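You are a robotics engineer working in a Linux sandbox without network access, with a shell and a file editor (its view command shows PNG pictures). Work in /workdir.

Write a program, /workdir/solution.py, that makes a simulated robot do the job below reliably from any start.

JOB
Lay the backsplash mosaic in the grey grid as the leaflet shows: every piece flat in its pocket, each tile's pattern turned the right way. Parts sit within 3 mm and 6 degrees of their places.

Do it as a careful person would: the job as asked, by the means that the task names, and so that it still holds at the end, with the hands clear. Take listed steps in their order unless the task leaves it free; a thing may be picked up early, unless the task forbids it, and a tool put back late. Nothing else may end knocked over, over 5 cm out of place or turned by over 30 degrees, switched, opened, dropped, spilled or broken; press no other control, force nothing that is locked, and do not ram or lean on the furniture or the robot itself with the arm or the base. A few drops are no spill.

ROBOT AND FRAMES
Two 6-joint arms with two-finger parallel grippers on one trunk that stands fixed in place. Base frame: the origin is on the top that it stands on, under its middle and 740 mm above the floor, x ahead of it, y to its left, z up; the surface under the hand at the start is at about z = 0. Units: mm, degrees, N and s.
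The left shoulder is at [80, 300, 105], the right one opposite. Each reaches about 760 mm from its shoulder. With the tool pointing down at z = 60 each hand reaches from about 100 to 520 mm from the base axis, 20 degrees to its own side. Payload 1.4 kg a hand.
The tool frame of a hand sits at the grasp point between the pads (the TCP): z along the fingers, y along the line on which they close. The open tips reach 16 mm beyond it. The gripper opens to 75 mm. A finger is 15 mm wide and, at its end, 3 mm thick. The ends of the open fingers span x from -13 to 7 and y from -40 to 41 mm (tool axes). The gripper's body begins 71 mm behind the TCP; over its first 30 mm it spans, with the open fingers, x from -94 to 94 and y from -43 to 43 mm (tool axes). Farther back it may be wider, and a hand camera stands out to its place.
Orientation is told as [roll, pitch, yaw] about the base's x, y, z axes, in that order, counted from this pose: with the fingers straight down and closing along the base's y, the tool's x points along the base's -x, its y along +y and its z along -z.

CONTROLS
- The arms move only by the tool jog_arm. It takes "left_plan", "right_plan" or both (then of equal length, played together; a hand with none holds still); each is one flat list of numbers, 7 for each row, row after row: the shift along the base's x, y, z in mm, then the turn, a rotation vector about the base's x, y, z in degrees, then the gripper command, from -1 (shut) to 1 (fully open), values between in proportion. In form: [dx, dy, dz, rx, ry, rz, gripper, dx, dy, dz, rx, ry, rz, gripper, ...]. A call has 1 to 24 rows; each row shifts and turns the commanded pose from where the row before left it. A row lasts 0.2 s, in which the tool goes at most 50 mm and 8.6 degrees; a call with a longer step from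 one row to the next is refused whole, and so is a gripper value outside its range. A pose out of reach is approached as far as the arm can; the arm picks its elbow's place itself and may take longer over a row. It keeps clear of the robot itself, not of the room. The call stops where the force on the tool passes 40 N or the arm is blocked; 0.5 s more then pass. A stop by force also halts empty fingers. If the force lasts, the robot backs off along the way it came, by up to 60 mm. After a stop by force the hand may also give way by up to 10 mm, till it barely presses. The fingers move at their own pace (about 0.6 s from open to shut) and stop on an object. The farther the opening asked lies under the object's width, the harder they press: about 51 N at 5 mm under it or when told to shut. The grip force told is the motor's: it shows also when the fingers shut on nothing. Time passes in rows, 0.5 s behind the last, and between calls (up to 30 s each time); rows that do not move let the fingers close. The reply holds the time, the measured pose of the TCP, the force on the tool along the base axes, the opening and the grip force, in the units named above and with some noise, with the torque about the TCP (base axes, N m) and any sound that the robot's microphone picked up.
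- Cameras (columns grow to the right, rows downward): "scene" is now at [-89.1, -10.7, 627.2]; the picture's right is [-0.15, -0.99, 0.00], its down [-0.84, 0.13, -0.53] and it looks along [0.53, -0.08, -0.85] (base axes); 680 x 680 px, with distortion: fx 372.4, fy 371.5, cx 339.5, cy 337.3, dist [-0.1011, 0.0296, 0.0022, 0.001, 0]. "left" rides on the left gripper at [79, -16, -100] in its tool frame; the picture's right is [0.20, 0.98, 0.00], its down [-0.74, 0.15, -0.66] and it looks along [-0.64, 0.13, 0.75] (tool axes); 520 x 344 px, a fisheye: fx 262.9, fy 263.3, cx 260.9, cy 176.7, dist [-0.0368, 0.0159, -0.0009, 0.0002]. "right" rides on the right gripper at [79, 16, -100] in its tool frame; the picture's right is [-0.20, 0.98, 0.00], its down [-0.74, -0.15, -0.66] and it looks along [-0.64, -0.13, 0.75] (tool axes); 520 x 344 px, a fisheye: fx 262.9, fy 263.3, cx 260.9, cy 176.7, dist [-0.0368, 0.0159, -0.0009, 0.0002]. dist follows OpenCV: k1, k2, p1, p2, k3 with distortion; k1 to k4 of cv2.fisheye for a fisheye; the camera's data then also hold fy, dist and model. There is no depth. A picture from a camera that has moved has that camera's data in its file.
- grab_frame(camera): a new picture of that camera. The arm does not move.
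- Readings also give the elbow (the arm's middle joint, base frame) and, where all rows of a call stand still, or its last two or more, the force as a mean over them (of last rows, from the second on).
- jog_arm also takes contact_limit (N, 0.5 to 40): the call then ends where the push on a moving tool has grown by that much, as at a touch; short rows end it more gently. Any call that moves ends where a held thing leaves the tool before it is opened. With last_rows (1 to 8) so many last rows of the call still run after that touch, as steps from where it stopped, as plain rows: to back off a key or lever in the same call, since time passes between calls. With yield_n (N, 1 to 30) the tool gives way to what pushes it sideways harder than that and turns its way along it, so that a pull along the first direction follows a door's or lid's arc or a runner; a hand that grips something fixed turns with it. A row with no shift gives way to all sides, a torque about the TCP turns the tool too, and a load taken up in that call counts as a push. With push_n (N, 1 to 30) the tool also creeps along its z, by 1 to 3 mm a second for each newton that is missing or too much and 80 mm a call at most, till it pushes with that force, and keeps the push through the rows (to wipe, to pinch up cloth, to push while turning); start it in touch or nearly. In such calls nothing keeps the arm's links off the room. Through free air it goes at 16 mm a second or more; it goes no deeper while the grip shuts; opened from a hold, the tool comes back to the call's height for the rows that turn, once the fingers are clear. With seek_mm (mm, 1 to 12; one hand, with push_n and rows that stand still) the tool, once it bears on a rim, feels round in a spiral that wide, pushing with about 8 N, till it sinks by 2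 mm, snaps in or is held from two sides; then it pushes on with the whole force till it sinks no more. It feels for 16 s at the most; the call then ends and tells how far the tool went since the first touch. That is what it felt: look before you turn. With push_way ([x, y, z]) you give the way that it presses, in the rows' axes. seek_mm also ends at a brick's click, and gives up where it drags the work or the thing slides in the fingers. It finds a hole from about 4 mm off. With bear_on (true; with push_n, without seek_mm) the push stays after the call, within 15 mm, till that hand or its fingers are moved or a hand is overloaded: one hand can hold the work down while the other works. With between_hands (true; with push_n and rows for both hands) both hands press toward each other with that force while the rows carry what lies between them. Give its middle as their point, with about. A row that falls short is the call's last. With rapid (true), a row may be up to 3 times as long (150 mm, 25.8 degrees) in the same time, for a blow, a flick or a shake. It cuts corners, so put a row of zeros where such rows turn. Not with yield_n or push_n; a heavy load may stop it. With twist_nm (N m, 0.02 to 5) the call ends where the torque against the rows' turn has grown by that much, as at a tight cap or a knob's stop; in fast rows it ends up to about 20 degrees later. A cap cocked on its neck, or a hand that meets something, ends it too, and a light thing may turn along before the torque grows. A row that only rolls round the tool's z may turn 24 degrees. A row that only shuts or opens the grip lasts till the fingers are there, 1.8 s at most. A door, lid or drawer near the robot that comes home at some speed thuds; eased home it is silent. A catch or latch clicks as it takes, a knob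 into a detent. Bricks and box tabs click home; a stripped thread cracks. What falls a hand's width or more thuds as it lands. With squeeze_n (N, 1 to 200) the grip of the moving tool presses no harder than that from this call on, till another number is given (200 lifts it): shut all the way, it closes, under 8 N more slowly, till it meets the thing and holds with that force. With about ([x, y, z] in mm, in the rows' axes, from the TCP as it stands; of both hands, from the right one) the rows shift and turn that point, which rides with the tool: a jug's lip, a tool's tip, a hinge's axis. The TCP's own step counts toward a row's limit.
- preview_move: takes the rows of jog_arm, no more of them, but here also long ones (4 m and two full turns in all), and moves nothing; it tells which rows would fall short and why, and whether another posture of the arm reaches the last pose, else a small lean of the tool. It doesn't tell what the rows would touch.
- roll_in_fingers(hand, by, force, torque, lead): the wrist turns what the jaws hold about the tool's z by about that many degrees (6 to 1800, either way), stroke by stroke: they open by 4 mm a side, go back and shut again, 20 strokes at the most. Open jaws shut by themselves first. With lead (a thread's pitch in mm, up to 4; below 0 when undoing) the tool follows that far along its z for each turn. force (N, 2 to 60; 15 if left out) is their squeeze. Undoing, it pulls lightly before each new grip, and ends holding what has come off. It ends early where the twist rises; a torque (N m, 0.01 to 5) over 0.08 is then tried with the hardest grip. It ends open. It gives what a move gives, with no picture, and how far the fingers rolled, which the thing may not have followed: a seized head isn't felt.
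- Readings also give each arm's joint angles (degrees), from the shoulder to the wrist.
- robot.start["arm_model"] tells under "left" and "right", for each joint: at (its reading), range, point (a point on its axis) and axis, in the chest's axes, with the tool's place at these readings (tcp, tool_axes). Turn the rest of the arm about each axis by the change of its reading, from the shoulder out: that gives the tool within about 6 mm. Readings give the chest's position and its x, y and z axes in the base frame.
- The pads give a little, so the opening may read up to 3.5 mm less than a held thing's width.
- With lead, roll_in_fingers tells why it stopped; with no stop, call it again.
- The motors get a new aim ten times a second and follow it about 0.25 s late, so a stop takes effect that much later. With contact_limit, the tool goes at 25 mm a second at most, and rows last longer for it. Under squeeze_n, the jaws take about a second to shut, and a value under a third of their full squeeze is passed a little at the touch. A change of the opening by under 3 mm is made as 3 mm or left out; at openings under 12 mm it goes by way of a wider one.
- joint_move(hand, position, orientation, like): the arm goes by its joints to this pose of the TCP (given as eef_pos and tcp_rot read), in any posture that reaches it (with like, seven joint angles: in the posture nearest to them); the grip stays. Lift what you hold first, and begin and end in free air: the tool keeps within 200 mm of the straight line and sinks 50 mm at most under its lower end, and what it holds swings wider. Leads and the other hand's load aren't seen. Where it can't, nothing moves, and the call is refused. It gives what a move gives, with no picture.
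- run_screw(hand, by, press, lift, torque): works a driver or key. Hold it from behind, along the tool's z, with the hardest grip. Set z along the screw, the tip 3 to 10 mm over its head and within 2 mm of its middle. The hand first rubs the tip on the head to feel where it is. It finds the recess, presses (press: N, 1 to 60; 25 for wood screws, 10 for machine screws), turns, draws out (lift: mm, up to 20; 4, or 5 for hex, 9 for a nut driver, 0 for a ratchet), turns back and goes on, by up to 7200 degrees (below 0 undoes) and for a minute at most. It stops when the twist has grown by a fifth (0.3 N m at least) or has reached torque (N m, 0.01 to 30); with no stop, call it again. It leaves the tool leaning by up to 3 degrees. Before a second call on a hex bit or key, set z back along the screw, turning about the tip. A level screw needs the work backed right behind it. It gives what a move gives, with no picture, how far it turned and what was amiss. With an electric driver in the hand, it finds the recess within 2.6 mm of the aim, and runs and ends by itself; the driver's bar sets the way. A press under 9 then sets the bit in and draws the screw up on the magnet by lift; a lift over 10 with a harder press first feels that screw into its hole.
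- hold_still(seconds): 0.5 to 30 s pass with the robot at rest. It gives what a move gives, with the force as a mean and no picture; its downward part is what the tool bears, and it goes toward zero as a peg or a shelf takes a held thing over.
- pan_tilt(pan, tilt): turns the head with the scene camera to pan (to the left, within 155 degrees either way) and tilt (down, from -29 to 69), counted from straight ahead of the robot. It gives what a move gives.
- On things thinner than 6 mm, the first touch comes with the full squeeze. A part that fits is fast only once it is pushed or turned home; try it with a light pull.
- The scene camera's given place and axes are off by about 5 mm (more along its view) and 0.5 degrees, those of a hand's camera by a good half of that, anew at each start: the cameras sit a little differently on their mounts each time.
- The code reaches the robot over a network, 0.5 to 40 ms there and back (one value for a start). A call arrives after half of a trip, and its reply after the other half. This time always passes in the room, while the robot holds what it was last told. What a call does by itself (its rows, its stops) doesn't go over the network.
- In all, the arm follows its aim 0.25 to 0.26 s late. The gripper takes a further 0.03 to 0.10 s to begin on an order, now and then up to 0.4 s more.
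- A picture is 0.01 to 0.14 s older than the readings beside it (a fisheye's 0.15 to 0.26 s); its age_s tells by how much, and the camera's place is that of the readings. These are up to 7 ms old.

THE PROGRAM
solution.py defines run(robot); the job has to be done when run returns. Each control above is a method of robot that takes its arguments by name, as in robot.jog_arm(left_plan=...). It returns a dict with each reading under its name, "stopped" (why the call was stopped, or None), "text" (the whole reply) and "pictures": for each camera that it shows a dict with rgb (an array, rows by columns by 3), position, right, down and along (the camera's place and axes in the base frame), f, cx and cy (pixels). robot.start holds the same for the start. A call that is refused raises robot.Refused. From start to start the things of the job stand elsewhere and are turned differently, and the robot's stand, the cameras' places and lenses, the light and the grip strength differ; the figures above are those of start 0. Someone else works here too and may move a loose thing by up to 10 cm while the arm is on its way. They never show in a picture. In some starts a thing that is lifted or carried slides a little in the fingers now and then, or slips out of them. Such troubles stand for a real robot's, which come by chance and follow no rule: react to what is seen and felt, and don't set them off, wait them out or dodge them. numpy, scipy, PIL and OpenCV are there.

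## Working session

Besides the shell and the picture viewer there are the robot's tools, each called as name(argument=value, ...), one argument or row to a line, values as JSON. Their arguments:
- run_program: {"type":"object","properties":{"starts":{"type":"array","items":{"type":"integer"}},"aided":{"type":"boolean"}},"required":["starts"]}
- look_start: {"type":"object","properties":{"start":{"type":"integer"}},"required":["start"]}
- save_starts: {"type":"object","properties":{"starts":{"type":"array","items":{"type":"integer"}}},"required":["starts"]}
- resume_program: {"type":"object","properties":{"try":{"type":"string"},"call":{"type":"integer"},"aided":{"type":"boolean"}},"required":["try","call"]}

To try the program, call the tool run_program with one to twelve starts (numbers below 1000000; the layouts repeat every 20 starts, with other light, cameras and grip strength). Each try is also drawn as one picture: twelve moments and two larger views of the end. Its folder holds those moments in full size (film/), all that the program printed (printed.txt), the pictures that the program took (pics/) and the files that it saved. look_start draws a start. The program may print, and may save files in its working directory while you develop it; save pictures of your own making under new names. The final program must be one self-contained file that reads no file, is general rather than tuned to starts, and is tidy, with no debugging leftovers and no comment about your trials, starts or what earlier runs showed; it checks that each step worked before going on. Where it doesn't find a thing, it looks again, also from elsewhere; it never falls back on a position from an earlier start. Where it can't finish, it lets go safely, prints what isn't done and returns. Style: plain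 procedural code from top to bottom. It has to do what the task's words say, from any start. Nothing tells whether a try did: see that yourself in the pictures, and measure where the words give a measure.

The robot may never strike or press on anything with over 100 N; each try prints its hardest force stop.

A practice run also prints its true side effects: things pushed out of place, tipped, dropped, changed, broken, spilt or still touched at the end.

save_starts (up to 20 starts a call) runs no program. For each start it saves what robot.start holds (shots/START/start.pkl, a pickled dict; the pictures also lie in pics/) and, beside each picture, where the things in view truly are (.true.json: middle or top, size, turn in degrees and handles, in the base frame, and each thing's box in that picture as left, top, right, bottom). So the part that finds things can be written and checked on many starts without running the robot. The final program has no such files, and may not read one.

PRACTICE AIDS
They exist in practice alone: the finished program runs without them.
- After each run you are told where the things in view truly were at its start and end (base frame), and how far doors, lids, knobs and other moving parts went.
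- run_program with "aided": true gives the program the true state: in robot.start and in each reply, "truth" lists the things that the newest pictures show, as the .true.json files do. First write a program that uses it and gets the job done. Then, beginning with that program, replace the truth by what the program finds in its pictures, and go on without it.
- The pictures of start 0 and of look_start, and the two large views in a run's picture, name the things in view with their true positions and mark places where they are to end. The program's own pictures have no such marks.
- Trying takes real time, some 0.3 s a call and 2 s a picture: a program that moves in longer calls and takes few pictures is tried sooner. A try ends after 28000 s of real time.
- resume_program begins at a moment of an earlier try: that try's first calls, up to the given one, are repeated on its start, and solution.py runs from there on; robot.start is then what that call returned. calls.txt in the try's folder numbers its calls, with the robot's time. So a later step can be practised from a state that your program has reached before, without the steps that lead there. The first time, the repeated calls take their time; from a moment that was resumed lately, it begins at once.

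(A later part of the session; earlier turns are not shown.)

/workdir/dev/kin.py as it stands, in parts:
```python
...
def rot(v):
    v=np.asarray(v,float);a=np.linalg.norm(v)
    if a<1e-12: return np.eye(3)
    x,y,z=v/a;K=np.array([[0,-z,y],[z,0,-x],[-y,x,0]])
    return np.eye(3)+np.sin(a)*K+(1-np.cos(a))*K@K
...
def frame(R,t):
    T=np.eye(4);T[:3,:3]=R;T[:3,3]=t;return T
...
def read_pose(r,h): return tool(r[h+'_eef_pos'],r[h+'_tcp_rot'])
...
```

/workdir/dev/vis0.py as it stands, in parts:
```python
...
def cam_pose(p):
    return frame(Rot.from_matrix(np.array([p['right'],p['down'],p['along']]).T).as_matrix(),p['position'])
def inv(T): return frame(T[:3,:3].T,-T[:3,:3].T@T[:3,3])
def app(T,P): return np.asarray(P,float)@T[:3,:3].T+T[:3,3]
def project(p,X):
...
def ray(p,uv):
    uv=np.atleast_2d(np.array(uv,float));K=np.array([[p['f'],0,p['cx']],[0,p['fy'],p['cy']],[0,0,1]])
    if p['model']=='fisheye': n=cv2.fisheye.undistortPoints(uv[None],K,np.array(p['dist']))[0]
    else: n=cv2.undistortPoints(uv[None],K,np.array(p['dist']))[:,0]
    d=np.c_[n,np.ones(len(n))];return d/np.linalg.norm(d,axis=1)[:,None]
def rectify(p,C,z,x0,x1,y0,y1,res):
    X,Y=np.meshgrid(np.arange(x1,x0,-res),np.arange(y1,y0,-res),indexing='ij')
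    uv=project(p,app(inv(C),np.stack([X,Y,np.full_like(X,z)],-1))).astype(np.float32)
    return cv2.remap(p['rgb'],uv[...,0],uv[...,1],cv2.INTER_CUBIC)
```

View /workdir/pics/a.png

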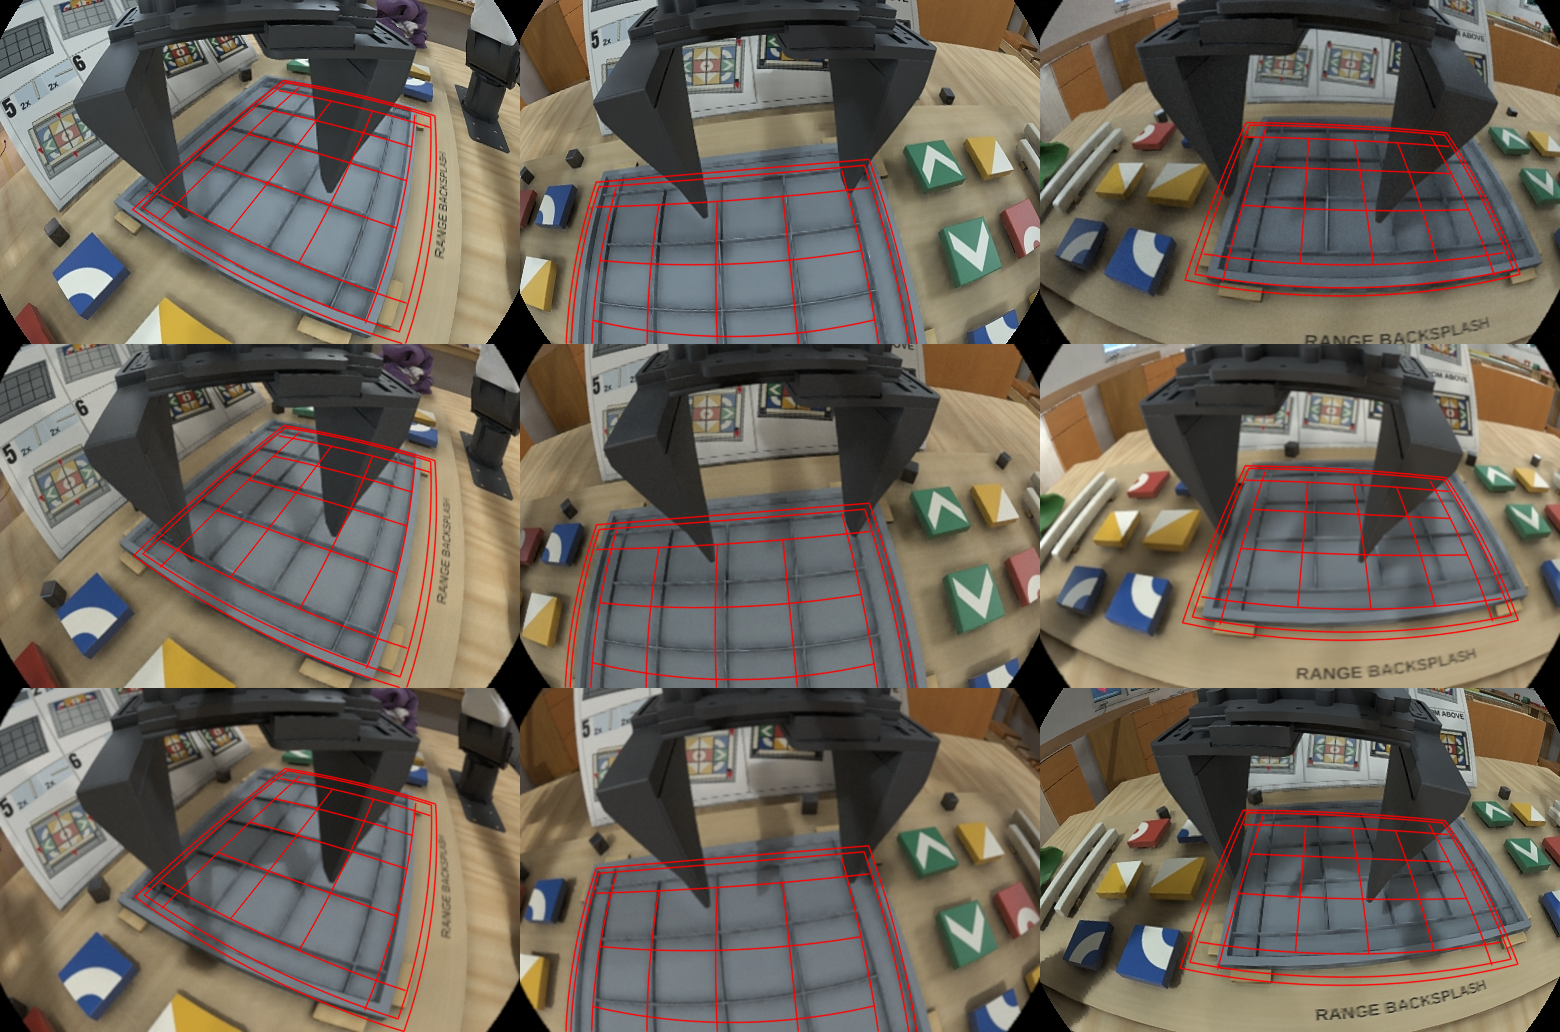

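```bash
cd /workdir && cat > dev/an5.py <<'EOF'
import sys;sys.path.insert(0,'dev')
from vis0 import *
M,truth,log=pickle.load(open(f'runs/005_start0/log.pkl','rb'))
G=[(r['right_finger_gap'],p) for t,c,r,p in log if t=='grip' and c=='right']
out=[]
for g,p in (G[5],G[3]):
    im=p['rgb'][::-1,::-1].astype(float)
    im=(255*(im/255)**0.6).astype(np.uint8)
    im=cv2.resize(im[0:240,60:440],None,fx=3,fy=3,interpolation=cv2.INTER_CUBIC)
    out.append(im)
cv2.imwrite('pics/a.png',np.vstack(out)[...,::-1])
EOF
python3 dev/an5.py
```

```text
(no output)
```

View /workdir/pics/a.png

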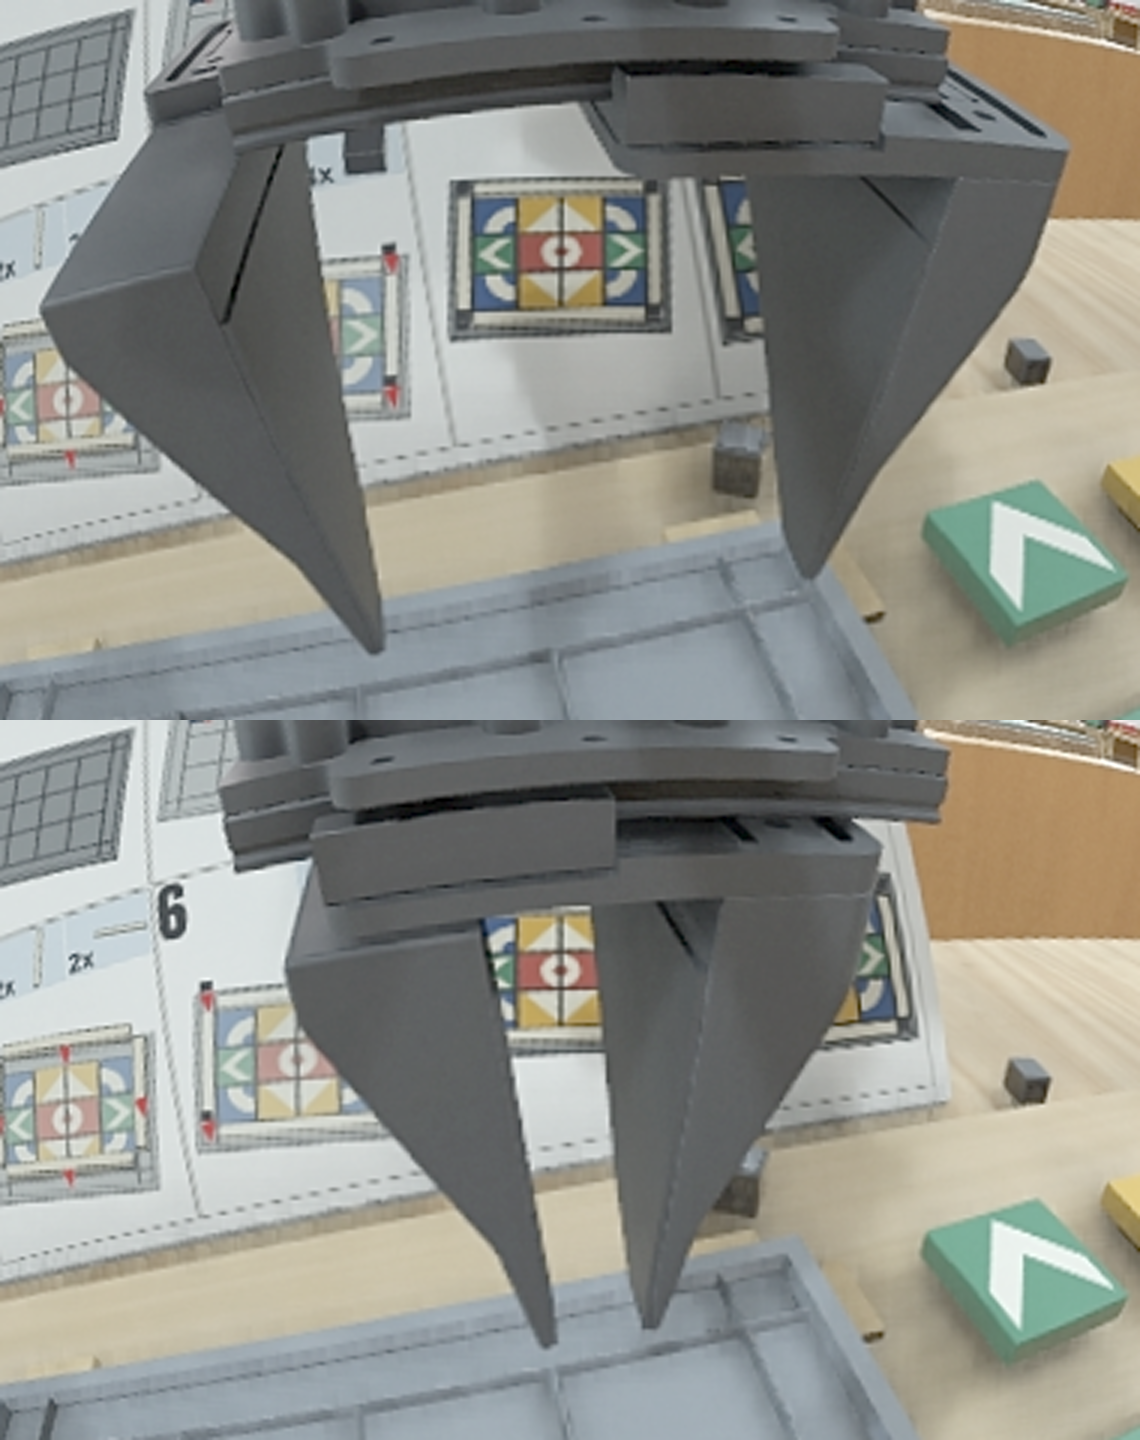

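```bash
cd /workdir && cat > dev/an6.py <<'EOF'
import sys;sys.path.insert(0,'dev')
from vis0 import *
np.set_printoptions(precision=2,suppress=True,linewidth=160)
M,truth,log=pickle.load(open(f'runs/005_start0/log.pkl','rb'))
G=[(r['right_finger_gap'],p,r) for t,c,r,p in log if t=='grip' and c=='right']
p=G[5][1];L=inv(read_pose(G[5][2],'right'))@cam_pose(p);print(L)
def px(X,Y): return [519-(60+(X+0.5)/3-0.5),343-((Y+0.5)/3-0.5)]
def tri(a,b,s):
    A=np.zeros((3,3));B=np.zeros(3)
    for q,g in((px(*a),75),(px(b[0],b[1]-720),15)):
        d=L[:3,:3]@ray(p,q)[0];o=L[:3,3]-[0,s*g/2,0];N=np.eye(3)-np.outer(d,d);A+=N;B+=N@o
    return np.linalg.solve(A,B)
for n,a,b,s in [('tipA',(377,652),(549,1346),1),('kinkA',(292,562),(497,1250),1),('upA',(70,365),(303,1030),1),('topA',(42,303),(287,968),1),('tipB',(812,578),(650,1328),-1),('kinkB',(878,478),(700,1212),-1),('upB',(1015,290),(848,1010),-1),('crease',(927,240),(705,965),-1),('topB',(1062,180),(875,890),-1)]:
    print(n,tri(a,b,s))
# points on the pad plane
for n,a,s in [('far tip B',(787,540),-1),('far edge B',(765,370),-1),('far top B',(750,180),-1),('near edge B',(850,440),-1),('near edge A',(290,440),1),('near top A',(192,268),1),('far A',(305,150),1),('far A2',(355,470),1),('far A3',(384,625),1)]:
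    d=L[:3,:3]@ray(p,px(*a))[0];o=L[:3,3];print(n,o+d*(s*37.5-o[1])/d[1])
EOF
python3 dev/an6.py
```

```text
[[ -0.2   -0.74  -0.64  78.55]
 [  0.98  -0.15  -0.13  16.47]
 [ -0.    -0.66   0.75 -98.96]
 [  0.     0.     0.     1.  ]]
tipA [ 7.19  2.4  15.35]
kinkA [  8.29   8.56 -13.51]
upA [  6.3   26.24 -52.84]
topA [  6.44  26.09 -61.41]
tipB [ 8.91  0.19 12.98]
kinkB [  7.44  -6.53 -11.84]
upB [  1.47 -26.61 -42.31]
crease [  5.83  -3.69 -53.76]
topB [  7.02 -23.   -63.85]
far tip B [ -2.72 -37.5   16.72]
far edge B [-25.42 -37.5   -6.4 ]
far top B [-43.54 -37.5  -37.23]
near edge B [  6.55 -37.5  -19.  ]
near edge A [ 14.3   37.5  -41.72]
near top A [ 24.14  37.5  -70.42]
far A [-36.85  37.5  -54.9 ]
far A2 [-12.26  37.5   -9.21]
far A3 [ 4.83 37.5  10.82]
```

```bash
cd /workdir && cat > dev/vis.py <<'EOF'
import numpy as np, cv2, pickle
from vis0 import *
np.set_printoptions(precision=2,suppress=True,linewidth=170)
G=dict(ax=98.,ay=124.,w=6.,hr=7.,hb=3.,tb=3.,rib=1.2,b1=15.5,b2=33.,r1=7.5,r2=22.,tile=24.,th=5.,
       g1=20.,g2=6.,g3=-6.,g4=-20.,g5=20.)
COL=dict(blue=(45,80,160),red=(175,55,50),green=(50,135,90),yellow=(215,165,45),white=(225,225,215),
         tray=(115,130,145),wood=(180,158,115),corner=(45,45,48),long=(220,218,205),short=(220,218,205))
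COL={k:np.array(v,float) for k,v in COL.items()}
TILES=('blue','red','green','yellow')
def half(kind):
    return np.array({'long':(102,8,7.5),'short':(76,8,7.5),'corner':(8,8,9.5)}.get(kind,(G['tile'],G['tile'],G['th'])),float)
def white(kind,x,y):
    if kind=='blue': r=np.hypot(x-24,y-24);return (r>G['b1'])&(r<G['b2'])
    if kind=='red': r=np.hypot(x-24,y);return (r>G['r1'])&(r<G['r2'])
    if kind=='yellow': return x+y>0
    if kind=='green':
        f=np.abs(y)/G['g5'];return (f<1)&(x<G['g1']+f*(G['g3']-G['g1']))&(x>G['g2']+f*(G['g4']-G['g2']))
    return np.zeros(np.shape(x),bool)
def boxes(kind):
    if kind!='tray': return [(-half(kind),half(kind),kind)]
    ax,ay,w,hr,tb=[G[k] for k in('ax','ay','w','hr','tb')]
    B=[((-ax-w,-ay-w,-tb),(ax+w,ay+w,0),'tray')]
    for s in(-1,1):
        B+=[((s*ax,-ay-w,0),(s*(ax+w),ay+w,hr),'tray'),((-ax,s*ay,0),(ax,s*(ay+w),hr),'tray')]
    return [(np.minimum(a,b),np.maximum(a,b),c) for a,b,c in B]
def line(a,b,n,m=2.):
    a,b=np.array(a,float),np.array(b,float);L=np.linalg.norm(b-a);d=(b-a)/L
    return np.c_[a+np.linspace(m,L-m,n)[:,None]*d,np.tile(d,(n,1))]
def ring(x,y,z,n):
    c=[(x,y,z),(-x,y,z),(-x,-y,z),(x,-y,z)]
    return [line(c[i],c[(i+1)%4],n[i%2]) for i in range(4)]
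def arc(c,r,a0,a1,z,n):
    a=np.radians(np.linspace(a0,a1,n));return np.c_[c[0]+r*np.cos(a),c[1]+r*np.sin(a),np.full(n,z),-np.sin(a),np.cos(a),np.zeros(n)]
def edges(kind):
    if kind=='tray':
        ax,ay,w,hr,tb=[G[k] for k in('ax','ay','w','hr','tb')]
        E=ring(ax+w,ay+w,hr,(50,64))+ring(ax+w,ay+w,-tb,(50,64))+ring(ax,ay,hr,(50,64))+ring(ax,ay,0,(50,64))
    else:
        x,y,z=half(kind);n=({'long':70,'short':52,'corner':8}.get(kind,20),20 if kind in TILES else 8)
        E=ring(x,y,z,n)+ring(x,y,-z,n)+[line((a*x,b*y,-z),(a*x,b*y,z),4 if kind in TILES else 8) for a in(-1,1) for b in(-1,1)]
        if kind=='blue':E+=[arc((24,24),G['b1'],188,262,z,10),arc((24,24),G['b2'],184,266,z,22)]
        if kind=='red':E+=[arc((24,0),G['r1'],105,255,z,10),arc((24,0),G['r2'],96,264,z,28)]
        if kind=='yellow':E+=[line((-24,24,z),(24,-24,z),28,4)]
        if kind=='green':
            for s in(-1,1):E+=[line((G['g1'],0,z),(G['g3'],s*G['g5'],z),14),line((G['g2'],0,z),(G['g4'],s*G['g5'],z),14,3),line((G['g3'],s*G['g5'],z),(G['g4'],s*G['g5'],z),5,3)]
    return np.vstack(E),np.concatenate([np.full(len(e),i) for i,e in enumerate(E)])
def trace(o,D,bodies):
    n=len(D);far=np.full(n,1e9);who=np.full(n,-1);col=np.tile(COL['wood'],(n,1))
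    for i,b in enumerate(bodies):
        T=inv(b['pose']);ob=app(T,o);Db=D@T[:3,:3].T
        rad=175 if b['kind']=='tray' else np.linalg.norm(half(b['kind']))
        idx=np.flatnonzero(ob@ob-(Db@ob)**2<rad*rad)
        if not len(idx):continue
        d=Db[idx];d[np.abs(d)<1e-9]=1e-9
        for lo,hi,c in boxes(b['kind']):
            t1,t2=(lo-ob)/d,(hi-ob)/d;tn=np.minimum(t1,t2);t=tn.max(1)
            hit=(t<np.maximum(t1,t2).min(1))&(t>0)&(t<far[idx])
            k=idx[hit];ax=tn[hit].argmax(1);P=ob+d[hit]*t[hit,None]
            far[k]=t[hit];who[k]=i
            cc=COL[c]*np.array([0.62,0.6,1])[ax][:,None]
            cc[(ax==2)&(P[:,2]>0)&white(c,P[:,0],P[:,1])]=COL['white']
            col[k]=cc
    return who,col,far
FING=[[(7.5,0,16),(7.5,2.5,16),(-6,0,16),(-6,2.5,16),(7.5,7.5,-13),(7.5,0,-13),(-26,0,-13),(-26,6,-13)],
      [(7.5,7.5,-13),(7.5,0,-13),(-26,0,-13),(-26,6,-13),(7,26,-48),(7,0,-48),(-48,0,-48),(7,26,-75),(7,0,-75),(-48,0,-75)]]
def finger_mask(p,L,gap,grow=4):
    m=np.zeros(p['rgb'].shape[:2],np.uint8)
    for s in(-1,1):
        for part in FING:
            V=np.array(part,float);V[:,1]=s*(V[:,1]+gap/2)
            V=np.vstack([V,((V[:,None]+V[None])/2).reshape(-1,3)])
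            cv2.fillConvexPoly(m,cv2.convexHull(project(p,app(inv(L),V)).round().astype(np.int32)),1)
    yy,xx=np.mgrid[:m.shape[0],:m.shape[1]]
    m[(np.hypot(xx-p['cx'],yy-p['cy'])>262)|(yy>285)]=1
    return cv2.dilate(m,cv2.getStructuringElement(cv2.MORPH_ELLIPSE,(2*grow+1,)*2))
def profiles(img,uv,nrm,s):
    tg=np.c_[-nrm[:,1],nrm[:,0]];acc=0
    for t in(-1.2,0,1.2):
        q=(uv[:,None]+s[None,:,None]*nrm[:,None]+t*tg[:,None]).astype(np.float32)
        acc=acc+cv2.remap(img,q[...,0],q[...,1],cv2.INTER_CUBIC,borderMode=cv2.BORDER_REPLICATE)
    return acc/3
def visible(p,C,bodies,subj,mask,iso=2.5):
    """edge samples: body index, sample index, world point, image point, image normal, expected colour step"""
    B=[];I=[];E=[]
    for i in subj:
        e,_=edges(bodies[i]['kind']);T=bodies[i]['pose']
        E.append(np.c_[app(T,e[:,:3]),e[:,3:]@T[:3,:3].T]);B.append(np.full(len(e),i));I.append(np.arange(len(e)))
    B,I,E=np.concatenate(B),np.concatenate(I),np.vstack(E);Ci=inv(C)
    Xc=app(Ci,E[:,:3]);uv=project(p,Xc);h,w=mask.shape
    k=(Xc[:,2]>5)&(uv[:,0]>3)&(uv[:,0]<w-4)&(uv[:,1]>3)&(uv[:,1]<h-4)
    k[k]=mask[uv[k,1].round().astype(int),uv[k,0].round().astype(int)]==0
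    B,I,E,uv=B[k],I[k],E[k],uv[k]
    o=C[:3,3];D=E[:,:3]-o;dist=np.linalg.norm(D,axis=1);D/=dist[:,None]
    S=np.cross(D,E[:,3:]);sn=np.linalg.norm(S,axis=1);S/=sn[:,None]+1e-9
    offs=np.array([-iso,-0.15,0.15,iso])/p['f']
    R=D[None]+offs[:,None,None]*S[None];R/=np.linalg.norm(R,axis=2,keepdims=True)
    who,col,far=trace(o,R.reshape(-1,3),bodies);who=who.reshape(4,-1);col=col.reshape(4,-1,3);far=far.reshape(4,-1)
    own=(((who[1]==B)&(np.abs(far[1]-dist)<2.5))|((who[2]==B)&(np.abs(far[2]-dist)<2.5)))
    step=col[2]-col[1]
    k=own&(np.abs(col[0]-col[1]).sum(1)<12)&(np.abs(col[3]-col[2]).sum(1)<12)&(np.linalg.norm(step,axis=1)>40)&(sn>0.25)
    tg=project(p,app(Ci,E[:,:3]+0.2*E[:,3:]))-uv;nrm=np.c_[-tg[:,1],tg[:,0]];nrm/=np.linalg.norm(nrm,axis=1)[:,None]+1e-12
    nrm*=np.sign(((project(p,app(Ci,E[:,:3]+0.2*S))-uv)*nrm).sum(1))[:,None]
    return dict(B=B[k],I=I[k],X=E[k,:3],uv=uv[k],nrm=nrm[k],a=col[1][k],b=col[2][k])
def find(img,v,reach):
    s=np.arange(-reach-1.5,reach+1.6,0.5);P=profiles(img,v['uv'],v['nrm'],s)
    g=(P[:,4:]+P[:,3:-1]-P[:,1:-3]-P[:,:-4])/2;s=s[2:-2]
    w=v['b']-v['a'];w=w-0.6*w.mean(1,keepdims=True);w/=np.linalg.norm(w,axis=1)[:,None]
    sc=(g*w[:,None]).sum(2)
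    peak=(sc[:,1:-1]>=sc[:,:-2])&(sc[:,1:-1]>sc[:,2:])
    j=np.argmax(np.where(peak,sc[:,1:-1],0)*np.exp(-0.5*(s[1:-1]/(reach+0.5))**2),axis=1)+1;r=np.arange(len(j))
    a,b,c=sc[r,j-1],sc[r,j],sc[r,j+1]
    ok=peak[r,j-1]&(b>3)
    return s[j]+0.25*(a-c)/np.minimum(a-2*b+c,-1e-6),np.where(ok,b,0)
def fit(p,C,bodies,subj,mask,pivot,sig,reaches,finder=find):
    img=p['rgb'].astype(np.float32);x=np.zeros(6);W0=np.diag(1/np.array(sig,float)**2);Ci=inv(C)
    def D(x): R=rot(np.radians(x[3:]));return frame(R,pivot+x[:3]-R@pivot)
    for reach in reaches:
        Dx=D(x);bs=[dict(b,pose=Dx@b['pose']) if i in subj else b for i,b in enumerate(bodies)]
        v=visible(p,C,bs,subj,mask)
        if len(v['X'])<8:return None
        off,st=finder(img,v,reach)
        g=np.stack([((project(p,app(Ci,v['X']+0.1*e))-v['uv'])*v['nrm']).sum(1)/0.1 for e in np.eye(3)],1)
        A=np.c_[g,np.radians(np.cross(v['X']-pivot-x[:3],g))]
        w0=1/(0.5**2+(6/(st+1e-3))**2);d=np.zeros(6)
        for c in np.geomspace(reach,max(0.5,reach/4),5):
            r=off-A@d;w=w0/(1+(r/c)**2)**2;Hs=A.T@(A*w[:,None])
            d=np.linalg.solve(Hs+W0,A.T@(w*off)-W0@x)
        x=x+d
    v.update(off=off,st=st,res=off-A@d,w=w,H=Hs,x=x,D=D(x),good=np.mean((np.abs(off-A@d)<1)&(st>0)))
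    return v
def overlay(p,v,sc=2):
    im=cv2.resize(p['rgb'],None,fx=sc,fy=sc,interpolation=cv2.INTER_CUBIC)
    if v is None:return im
    for uv,n,o,r,st in zip(v['uv'],v['nrm'],v['off'],v['res'],v['st']):
        q=(uv+n*(o-r)+0.5)*sc-0.5
        cv2.circle(im,tuple(np.round(q*16).astype(int).tolist()),14,(0,255,0) if abs(r)<0.5 and st>0 else (255,255,0) if abs(r)<1 and st>0 else (255,0,0),-1,cv2.LINE_AA,4)
    return im
EOF
cat > dev/an7.py <<'EOF'
import sys;sys.path.insert(0,'dev')
from vis import *
import vis,time
def blue_find(img,v,reach):
    m=v['a'][:,0]>v['a'][:,2];m2=v['b'][:,0]>v['b'][:,2]
    o,s=find(img,dict(v,a=np.where(m[:,None],[1.,0,-1],[-1,0,1]),b=np.where(m2[:,None],[1.,0,-1],[-1.01,0,1])),reach)
    return o,s*(m!=m2)
out=[];res={}
for s in (0,9,13):
    M,truth,log=pickle.load(open(f'runs/005_start{s}/log.pkl','rb'))
    for k,(t,c,r,p) in enumerate(log):
        if t!='tray':continue
        C=cam_pose(p);L=inv(read_pose(r,c))@C
        mask=finger_mask(p,L,75,12)
        B=[dict(kind='tray',pose=frame(np.eye(3),[265,-65,15]))]
        v=fit(p,C,B,[0],mask,C[:3,3],[10,10,10,4,4,4],[40,30,20,10,5,3,2],blue_find)
        res[s,k]=(inv(v['D'])@C,v['good'])
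        if k in (0,3,45):
            im=overlay(p,v,1);im[mask>0]//=2;out.append(im[::-1,::-1])
        if s==0 and k%4==0:print(k,c,v['x'],v['good'].round(2))
pickle.dump(res,open('dev/poses0.pkl','wb'))
cv2.imwrite('pics/a.png',np.vstack([np.hstack(out[i:i+3]) for i in(0,3,6)])[...,::-1])
EOF
time python3 dev/an7.py
```

```text
0 right [18.1   3.78  0.92 -0.8  -0.69  1.07] 0.5
4 right [18.03  0.18 -1.05 -1.57 -0.36  0.8 ] 0.32
8 right [21.88 -1.17  6.44 -0.95 -0.89  1.22] 0.42
12 right [19.55  2.28  0.05 -1.27 -0.59  0.87] 0.38
16 right [19.03  1.59 -0.64 -1.31 -0.2   1.14] 0.33
20 right [17.82  2.17 -0.14 -0.99 -0.5   0.9 ] 0.52
24 right [17.61 -0.41  1.28 -1.02 -0.05  1.41] 0.38
28 right [18.81  1.59  1.21 -0.89 -1.11  0.82] 0.36
44 left [ 7.29 -0.63  5.45 -1.98 -1.9  -0.87] 0.35
48 left [ 8.5  -4.28  5.21 -2.35 -1.43 -0.9 ] 0.32
52 left [  7.88 -11.66  13.67  -3.11  -1.2   -0.95] 0.39
56 left [ 7.   -4.51  6.58 -2.9  -1.5  -1.24] 0.33
60 left [-36.05  49.25 -52.21  -3.62 -18.15  -0.3 ] 0.27
64 left [ 2.11 -2.83  2.35 -3.05 -2.13 -1.04] 0.43
68 left [ 8.83 -9.8  12.22 -2.65 -1.86 -1.13] 0.33
real	0m8.861s
user	0m8.339s
sys	0m0.386s
```

View /workdir/pics/a.png

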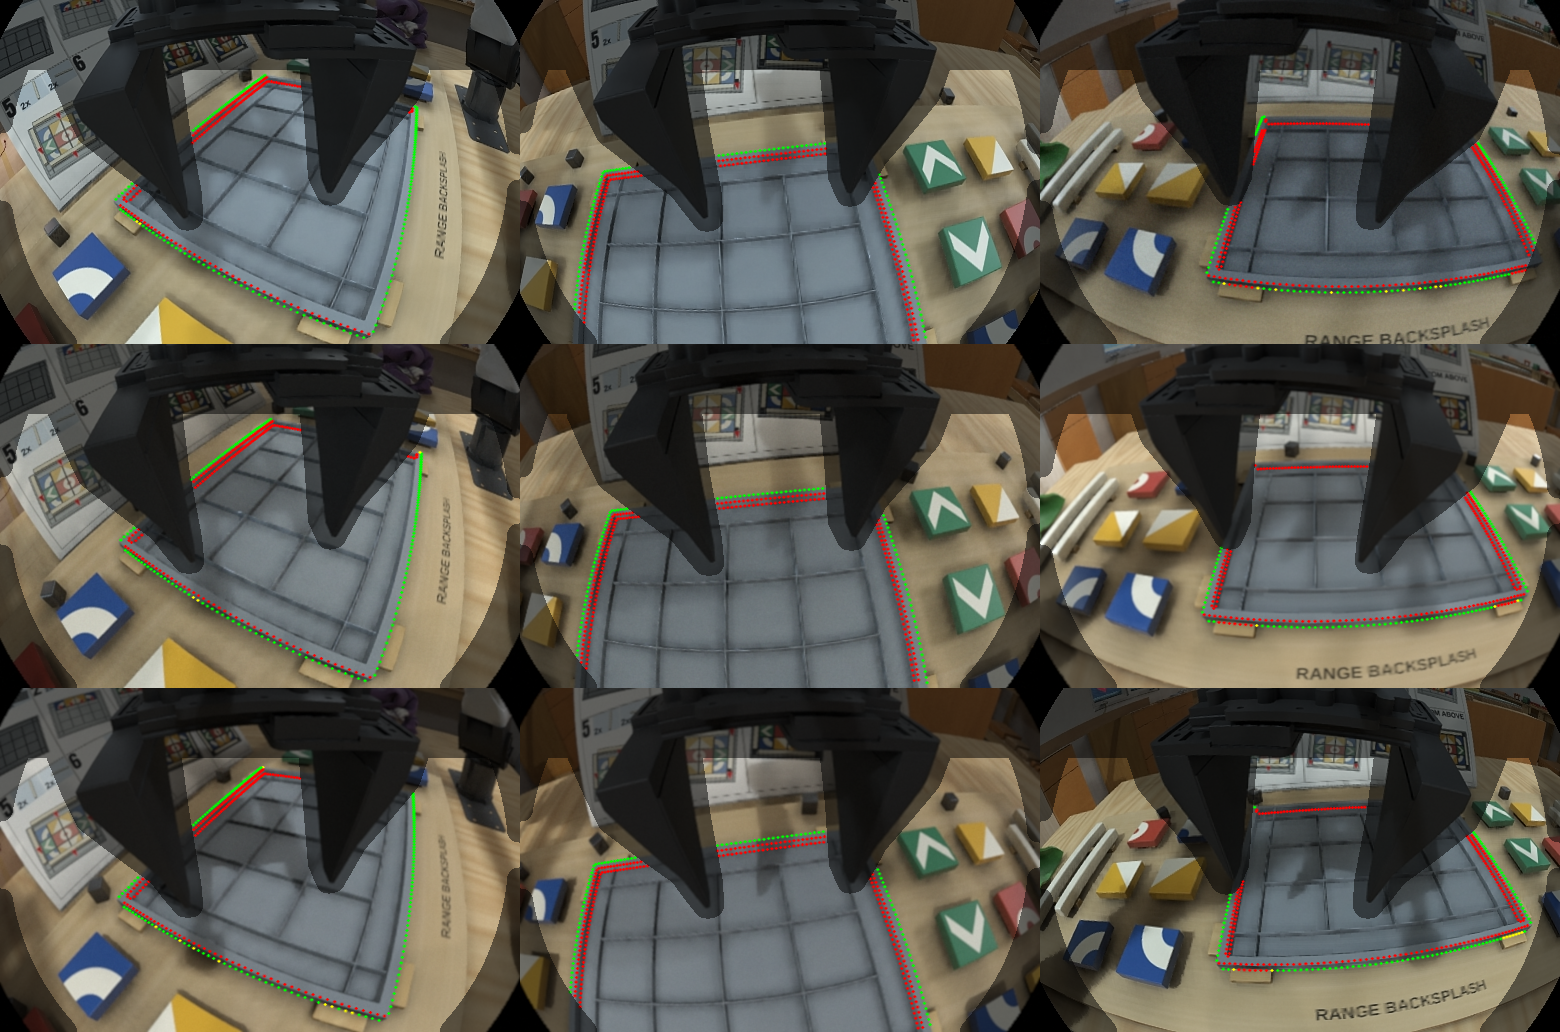

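```bash
cd /workdir && cat > dev/an8.py <<'EOF'
import sys;sys.path.insert(0,'dev')
from vis import *
res=pickle.load(open('dev/poses0.pkl','rb'))
out=[]
for z in (29,):
  acc=[]
  for s in (0,9,13):
    M,truth,log=pickle.load(open(f'runs/005_start{s}/log.pkl','rb'))
    for k,(t,c,r,p) in enumerate(log):
        if (s,k) not in res:continue
        C,g=res[s,k]
        if g<0.32:continue
        m=finger_mask(p,inv(read_pose(r,c))@cam_pose(p),75,12)
        im=p['rgb'].astype(np.float32);im[m>0]=np.nan;im[:2]=np.nan;im[-2:]=np.nan
        a=rectify(dict(p,rgb=im),C,z,130,390,-370,240,0.4);a[a==0]=np.nan
        acc.append(a.astype(np.float16))
  A=np.zeros(acc[0].shape);N=np.zeros(acc[0].shape)
  for a in acc: ok=np.isfinite(a);A[ok]+=a[ok];N+=ok
  out.append(np.clip(A/np.maximum(N,1),0,255).astype(np.uint8))
im=out[0]
for x in(180,265,350):
    for y in(205,125,-255,-335):
        cv2.rectangle(im,(int((240-y-24)/0.4),int((390-x-24)/0.4)),(int((240-y+24)/0.4),int((390-x+24)/0.4)),(255,0,255),1)
cv2.imwrite('pics/a.png',im[...,::-1])
EOF
time python3 dev/an8.py
```

```text
real	0m11.739s
user	0m11.501s
sys	0m1.712s
```

View /workdir/pics/a.png

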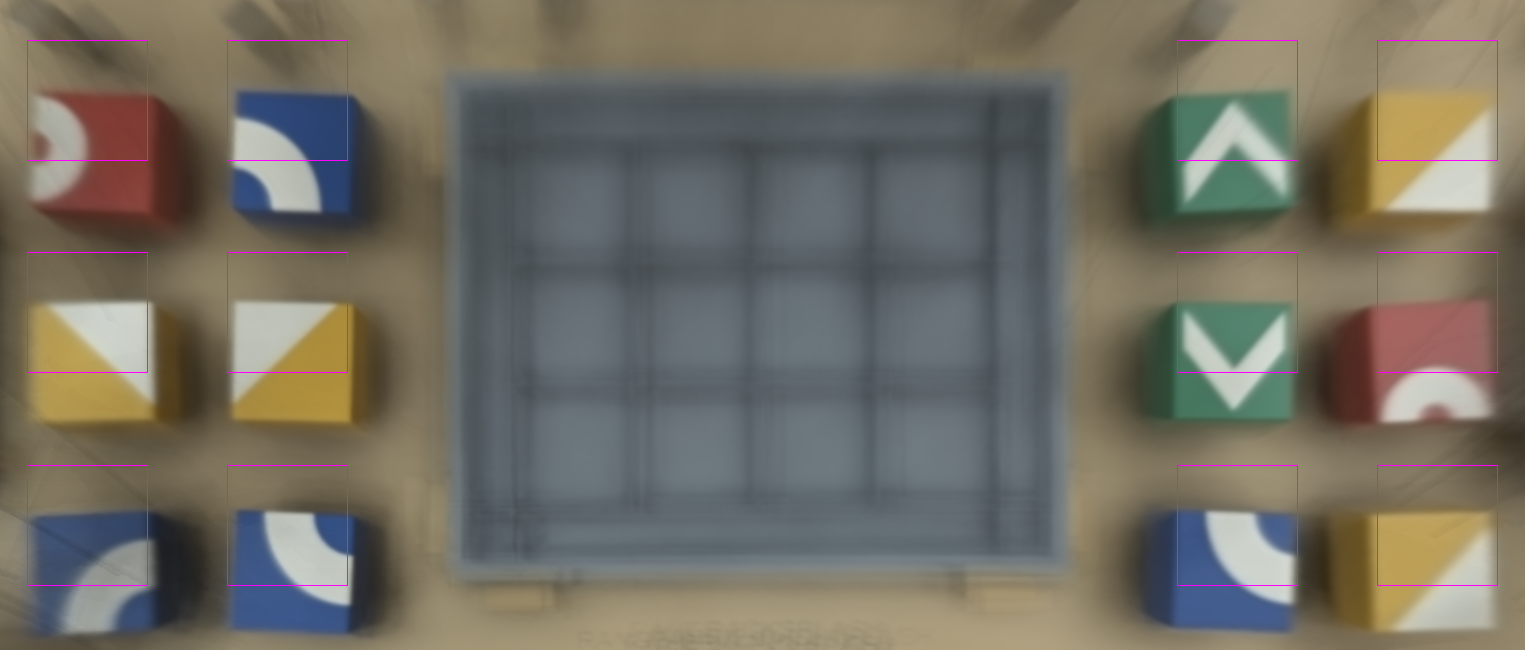

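```bash
cd /workdir && python3 - <<'EOF'
s=open('dev/vis.py').read()
s=s.replace("b1=15.5,b2=33.,r1=7.5,r2=22.,tile=24.,th=5.,","b1=17.,b2=36.,r1=7.,r2=21.,tile=24.,th=5.,y1=5.,pz=0.,bc=24.,rc=24.,").replace("g1=20.,g2=6.,g3=-6.,","g1=20.,g2=4.,g3=-4.,").replace("ax=98.,ay=124.","ax=99.,ay=125.")
s=s.replace("np.hypot(x-24,y);","np.hypot(x,y-24);").replace("x+y>0","x+y>G['y1']").replace("f=np.abs(y)/G['g5'];","x,y=y,x;f=np.abs(y)/G['g5'];")
a=s.index("        if kind=='blue':E+=");b=s.index("    return np.vstack(E),np.conc")
s=s[:a]+"""        z+=G['pz']
        if kind=='blue':E+=[arc((G['bc'],G['bc']),G['b1'],188,262,z,10),arc((G['bc'],G['bc']),G['b2'],184,266,z,22)]
        if kind=='red':E+=[arc((0,G['rc']),G['r1'],195,345,z,10),arc((0,G['rc']),G['r2'],186,354,z,28)]
        if kind=='yellow':E+=[line((G['y1']-24,24,z),(24,G['y1']-24,z),28,4)]
        if kind=='green':
            for s in(-1,1):E+=[line((0,G['g1'],z),(s*G['g5'],G['g3'],z),14),line((0,G['g2'],z),(s*G['g5'],G['g4'],z),14,3),line((s*G['g5'],G['g3'],z),(s*G['g5'],G['g4'],z),5,3)]
"""+s[b:]
open('dev/vis.py','w').write(s)
EOF
cat > dev/ba.py <<'EOF'
import sys;sys.path.insert(0,'dev')
from vis import *
res=pickle.load(open('dev/poses0.pkl','rb'))
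logs={s:pickle.load(open(f'runs/005_start{s}/log.pkl','rb')) for s in(0,9,13)}
truth=logs[0][1];truth=truth['things'] if isinstance(truth,dict) else truth
G.update(tx=0.,ty=0.,tz=0.,tyaw=0.)
for i in range(16):G[f'yaw{i}']=0.
def scene():
    B=[dict(kind='tray',pose=frame(rot([0,0,np.radians(G['tyaw'])]),[285+G['tx'],-65+G['ty'],15+G['tz']]))]
    for i,t in enumerate(truth):
        k=t['name'].split()[0];c=np.array(t['centre'],float)
        if k in('long','short'):c[2]=26.5
        B.append(dict(kind=k,pose=frame(rot([0,0,np.radians(t['yaw']+G[f'yaw{i}'])]),c)))
    return B
def pts():
    return [app(b['pose'],edges(b['kind'])[0][:,:3]) for b in scene()]
names=[k for k in G if k not in('hb','rib')]
cams={k:frame(np.eye(3),[20,0,0])@C for k,(C,g) in res.items() if g>0.3}
for it in range(5):
    P0=pts();dP=[]
    for n in names:
        G[n]+=0.05;dP.append([(a-b)/0.05 for a,b in zip(pts(),P0)]);G[n]-=0.05
    H=np.eye(len(names))*1.;b=np.zeros(len(names));B=scene();stats={}
    for (s,k),C in cams.items():
        t,c,r,p=logs[s][2][k];mask=finger_mask(p,inv(read_pose(r,c))@cam_pose(p),75,12)
        v=fit(p,C,B,range(len(B)),mask,C[:3,3],[10,10,10,4,4,4],[5,3,2] if it==0 else [2.5,2])
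        C2=inv(v['D'])@C;cams[s,k]=C2;X=app(inv(v['D']),v['X']);Ci=inv(C2)
        uv=project(p,app(Ci,X))
        g=np.stack([((project(p,app(Ci,X+0.1*e))-uv)*v['nrm']).sum(1)/0.1 for e in np.eye(3)],1)
        A=np.c_[g,np.radians(np.cross(X-C2[:3,3],g))]
        Jp=np.zeros((len(X),len(names)))
        for bi in np.unique(v['B']):
            m=v['B']==bi
            Jp[m]=np.stack([(d[bi][v['I'][m]]*g[m]).sum(1) for d in dP],1)
            eid=edges(B[bi]['kind'])[1][v['I'][m]]
            cls=np.where(eid<12,eid//4,3) if bi else eid//4
            for cl in np.unique(cls):
                mm=(cls==cl)&(v['st'][m]>0)
                stats.setdefault((B[bi]['kind'],int(cl)),[]).append(np.c_[v['res'][m][mm],v['st'][m][mm]])
        w=v['w'];K=np.linalg.solve(A.T@(A*w[:,None])+1e-3*np.eye(6),(A*w[:,None]).T@Jp);Jr=Jp-A@K
        H+=Jr.T@(Jr*w[:,None]);b+=Jr.T@(w*v['res'])
    d=np.linalg.solve(H,b)
    for n,x in zip(names,d):G[n]+=x
    print({n:round(float(G[n]),2) for n in names if not n.startswith('yaw')})
print(np.array([G[f'yaw{i}'] for i in range(16)]))
for k,vv in sorted(stats.items()):
    a=np.vstack(vv);print(k,len(a),'mad',(1.48*np.median(np.abs(a[:,0]))).round(2),'>1',np.mean(np.abs(a[:,0])>1).round(2),'st',np.median(a[:,1]).round(0))
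pickle.dump((G,cams,scene()),open('dev/ba.pkl','wb'))
EOF
time python3 dev/ba.py
```

```text
{'ax': 98.89, 'ay': 124.87, 'w': 6.69, 'hr': 6.97, 'tb': 1.87, 'b1': 16.32, 'b2': 36.22, 'r1': 6.51, 'r2': 21.26, 'tile': 23.88, 'th': 5.03, 'y1': 5.34, 'pz': 0.31, 'bc': 24.03, 'rc': 24.1, 'g1': 20.31, 'g2': 3.67, 'g3': -4.78, 'g4': -20.76, 'g5': 20.35, 'tx': -0.02, 'ty': 0.02, 'tz': -0.38, 'tyaw': -0.02}
{'ax': 98.93, 'ay': 124.89, 'w': 6.89, 'hr': 7.06, 'tb': 1.26, 'b1': 16.22, 'b2': 36.26, 'r1': 6.51, 'r2': 21.33, 'tile': 23.83, 'th': 5.04, 'y1': 5.42, 'pz': 0.46, 'bc': 24.04, 'rc': 24.3, 'g1': 20.3, 'g2': 3.56, 'g3': -4.82, 'g4': -20.81, 'g5': 20.24, 'tx': -0.04, 'ty': 0.02, 'tz': -0.62, 'tyaw': -0.02}
{'ax': 98.95, 'ay': 124.91, 'w': 6.94, 'hr': 7.14, 'tb': 1.04, 'b1': 16.21, 'b2': 36.28, 'r1': 6.52, 'r2': 21.32, 'tile': 23.8, 'th': 5.02, 'y1': 5.44, 'pz': 0.53, 'bc': 24.04, 'rc': 24.4, 'g1': 20.3, 'g2': 3.52, 'g3': -4.82, 'g4': -20.8, 'g5': 20.23, 'tx': -0.06, 'ty': 0.02, 'tz': -0.78, 'tyaw': -0.02}
{'ax': 98.96, 'ay': 124.91, 'w': 6.96, 'hr': 7.19, 'tb': 0.95, 'b1': 16.25, 'b2': 36.34, 'r1': 6.52, 'r2': 21.31, 'tile': 23.79, 'th': 4.98, 'y1': 5.45, 'pz': 0.57, 'bc': 24.08, 'rc': 24.44, 'g1': 20.3, 'g2': 3.52, 'g3': -4.82, 'g4': -20.82, 'g5': 20.21, 'tx': -0.07, 'ty': 0.02, 'tz': -0.9, 'tyaw': -0.02}
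{'ax': 98.96, 'ay': 124.91, 'w': 6.96, 'hr': 7.24, 'tb': 0.91, 'b1': 16.29, 'b2': 36.37, 'r1': 6.52, 'r2': 21.3, 'tile': 23.79, 'th': 4.93, 'y1': 5.44, 'pz': 0.6, 'bc': 24.11, 'rc': 24.46, 'g1': 20.28, 'g2': 3.53, 'g3': -4.82, 'g4': -20.82, 'g5': 20.22, 'tx': -0.07, 'ty': 0.02, 'tz': -0.99, 'tyaw': -0.02}
[ 0.29 -0.24  0.2  -0.15 -0.2   0.14 -0.25  0.3  -0.32 -0.25  0.7  -0.17 -0.38 -0.18 -0.33 -0.02]
('blue', 0) 13284 mad 0.22 >1 0.03 st 41.0
('blue', 1) 6113 mad 1.1 >1 0.35 st 19.0
('blue', 2) 1205 mad 0.38 >1 0.0 st 45.0
('blue', 3) 1125 mad 0.17 >1 0.0 st 102.0
('green', 0) 7543 mad 0.2 >1 0.05 st 36.0
('green', 1) 4468 mad 1.26 >1 0.43 st 22.0
('green', 2) 872 mad 0.39 >1 0.01 st 48.0
('green', 3) 698 mad 0.11 >1 0.0 st 100.0
('long', 0) 4565 mad 0.21 >1 0.0 st 87.0
('long', 1) 498 mad 0.43 >1 0.19 st 15.0
('long', 2) 733 mad 1.09 >1 0.22 st 15.0
('red', 0) 5982 mad 0.23 >1 0.09 st 34.0
('red', 1) 3246 mad 1.34 >1 0.47 st 25.0
('red', 2) 666 mad 0.27 >1 0.01 st 56.0
('red', 3) 388 mad 0.15 >1 0.01 st 79.0
('short', 0) 4857 mad 0.21 >1 0.0 st 107.0
('short', 1) 1137 mad 1.46 >1 0.49 st 6.0
('short', 2) 819 mad 1.29 >1 0.33 st 13.0
('tray', 0) 17781 mad 0.19 >1 0.07 st 19.0
('tray', 1) 2028 mad 0.21 >1 0.13 st 32.0
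('tray', 2) 13774 mad 0.14 >1 0.01 st 36.0
('tray', 3) 13048 mad 0.73 >1 0.27 st 25.0
('yellow', 0) 13806 mad 0.2 >1 0.01 st 64.0
('yellow', 1) 5608 mad 2.13 >1 0.72 st 17.0
('yellow', 2) 1316 mad 0.33 >1 0.12 st 30.0
('yellow', 3) 654 mad 0.15 >1 0.0 st 57.0
real	0m36.833s
user	1m9.863s
sys	0m1.196s
```

```bash
cd /workdir && cat > dev/an9.py <<'EOF'
import sys;sys.path.insert(0,'dev')
from vis import *
G2,cams,B=pickle.load(open('dev/ba.pkl','rb'));G.update(G2);G.update(tile=24,th=5)
out=[]
for s,k,bi in ((0,0,12),(9,0,12),(13,45,1),(9,45,10),(0,3,8),(13,3,5)):
    M,truth,log=pickle.load(open(f'runs/005_start{s}/log.pkl','rb'))
    t,c,r,p=log[k];C=cams[s,k]
    u=project(p,app(inv(C),B[bi]['pose'][:3,3]));sc=5
    im=cv2.resize(p['rgb'],None,fx=sc,fy=sc,interpolation=cv2.INTER_CUBIC)
    v=visible(p,C,B,[bi],np.zeros((344,520),np.uint8))
    for q in v['uv'][::2]: cv2.circle(im,tuple(np.round(((q+0.5)*sc-0.5)*16).astype(int).tolist()),20,(255,0,255),-1,cv2.LINE_AA,4)
    out.append(cv2.getRectSubPix(im,(500,500),tuple(u*sc))[::-1,::-1])
cv2.imwrite('pics/a.png',np.vstack([np.hstack(out[i:i+3]) for i in(0,3)])[...,::-1])
EOF
time python3 dev/an9.py
```

```text
real	0m0.486s
user	0m0.571s
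sys	0m0.133s
```

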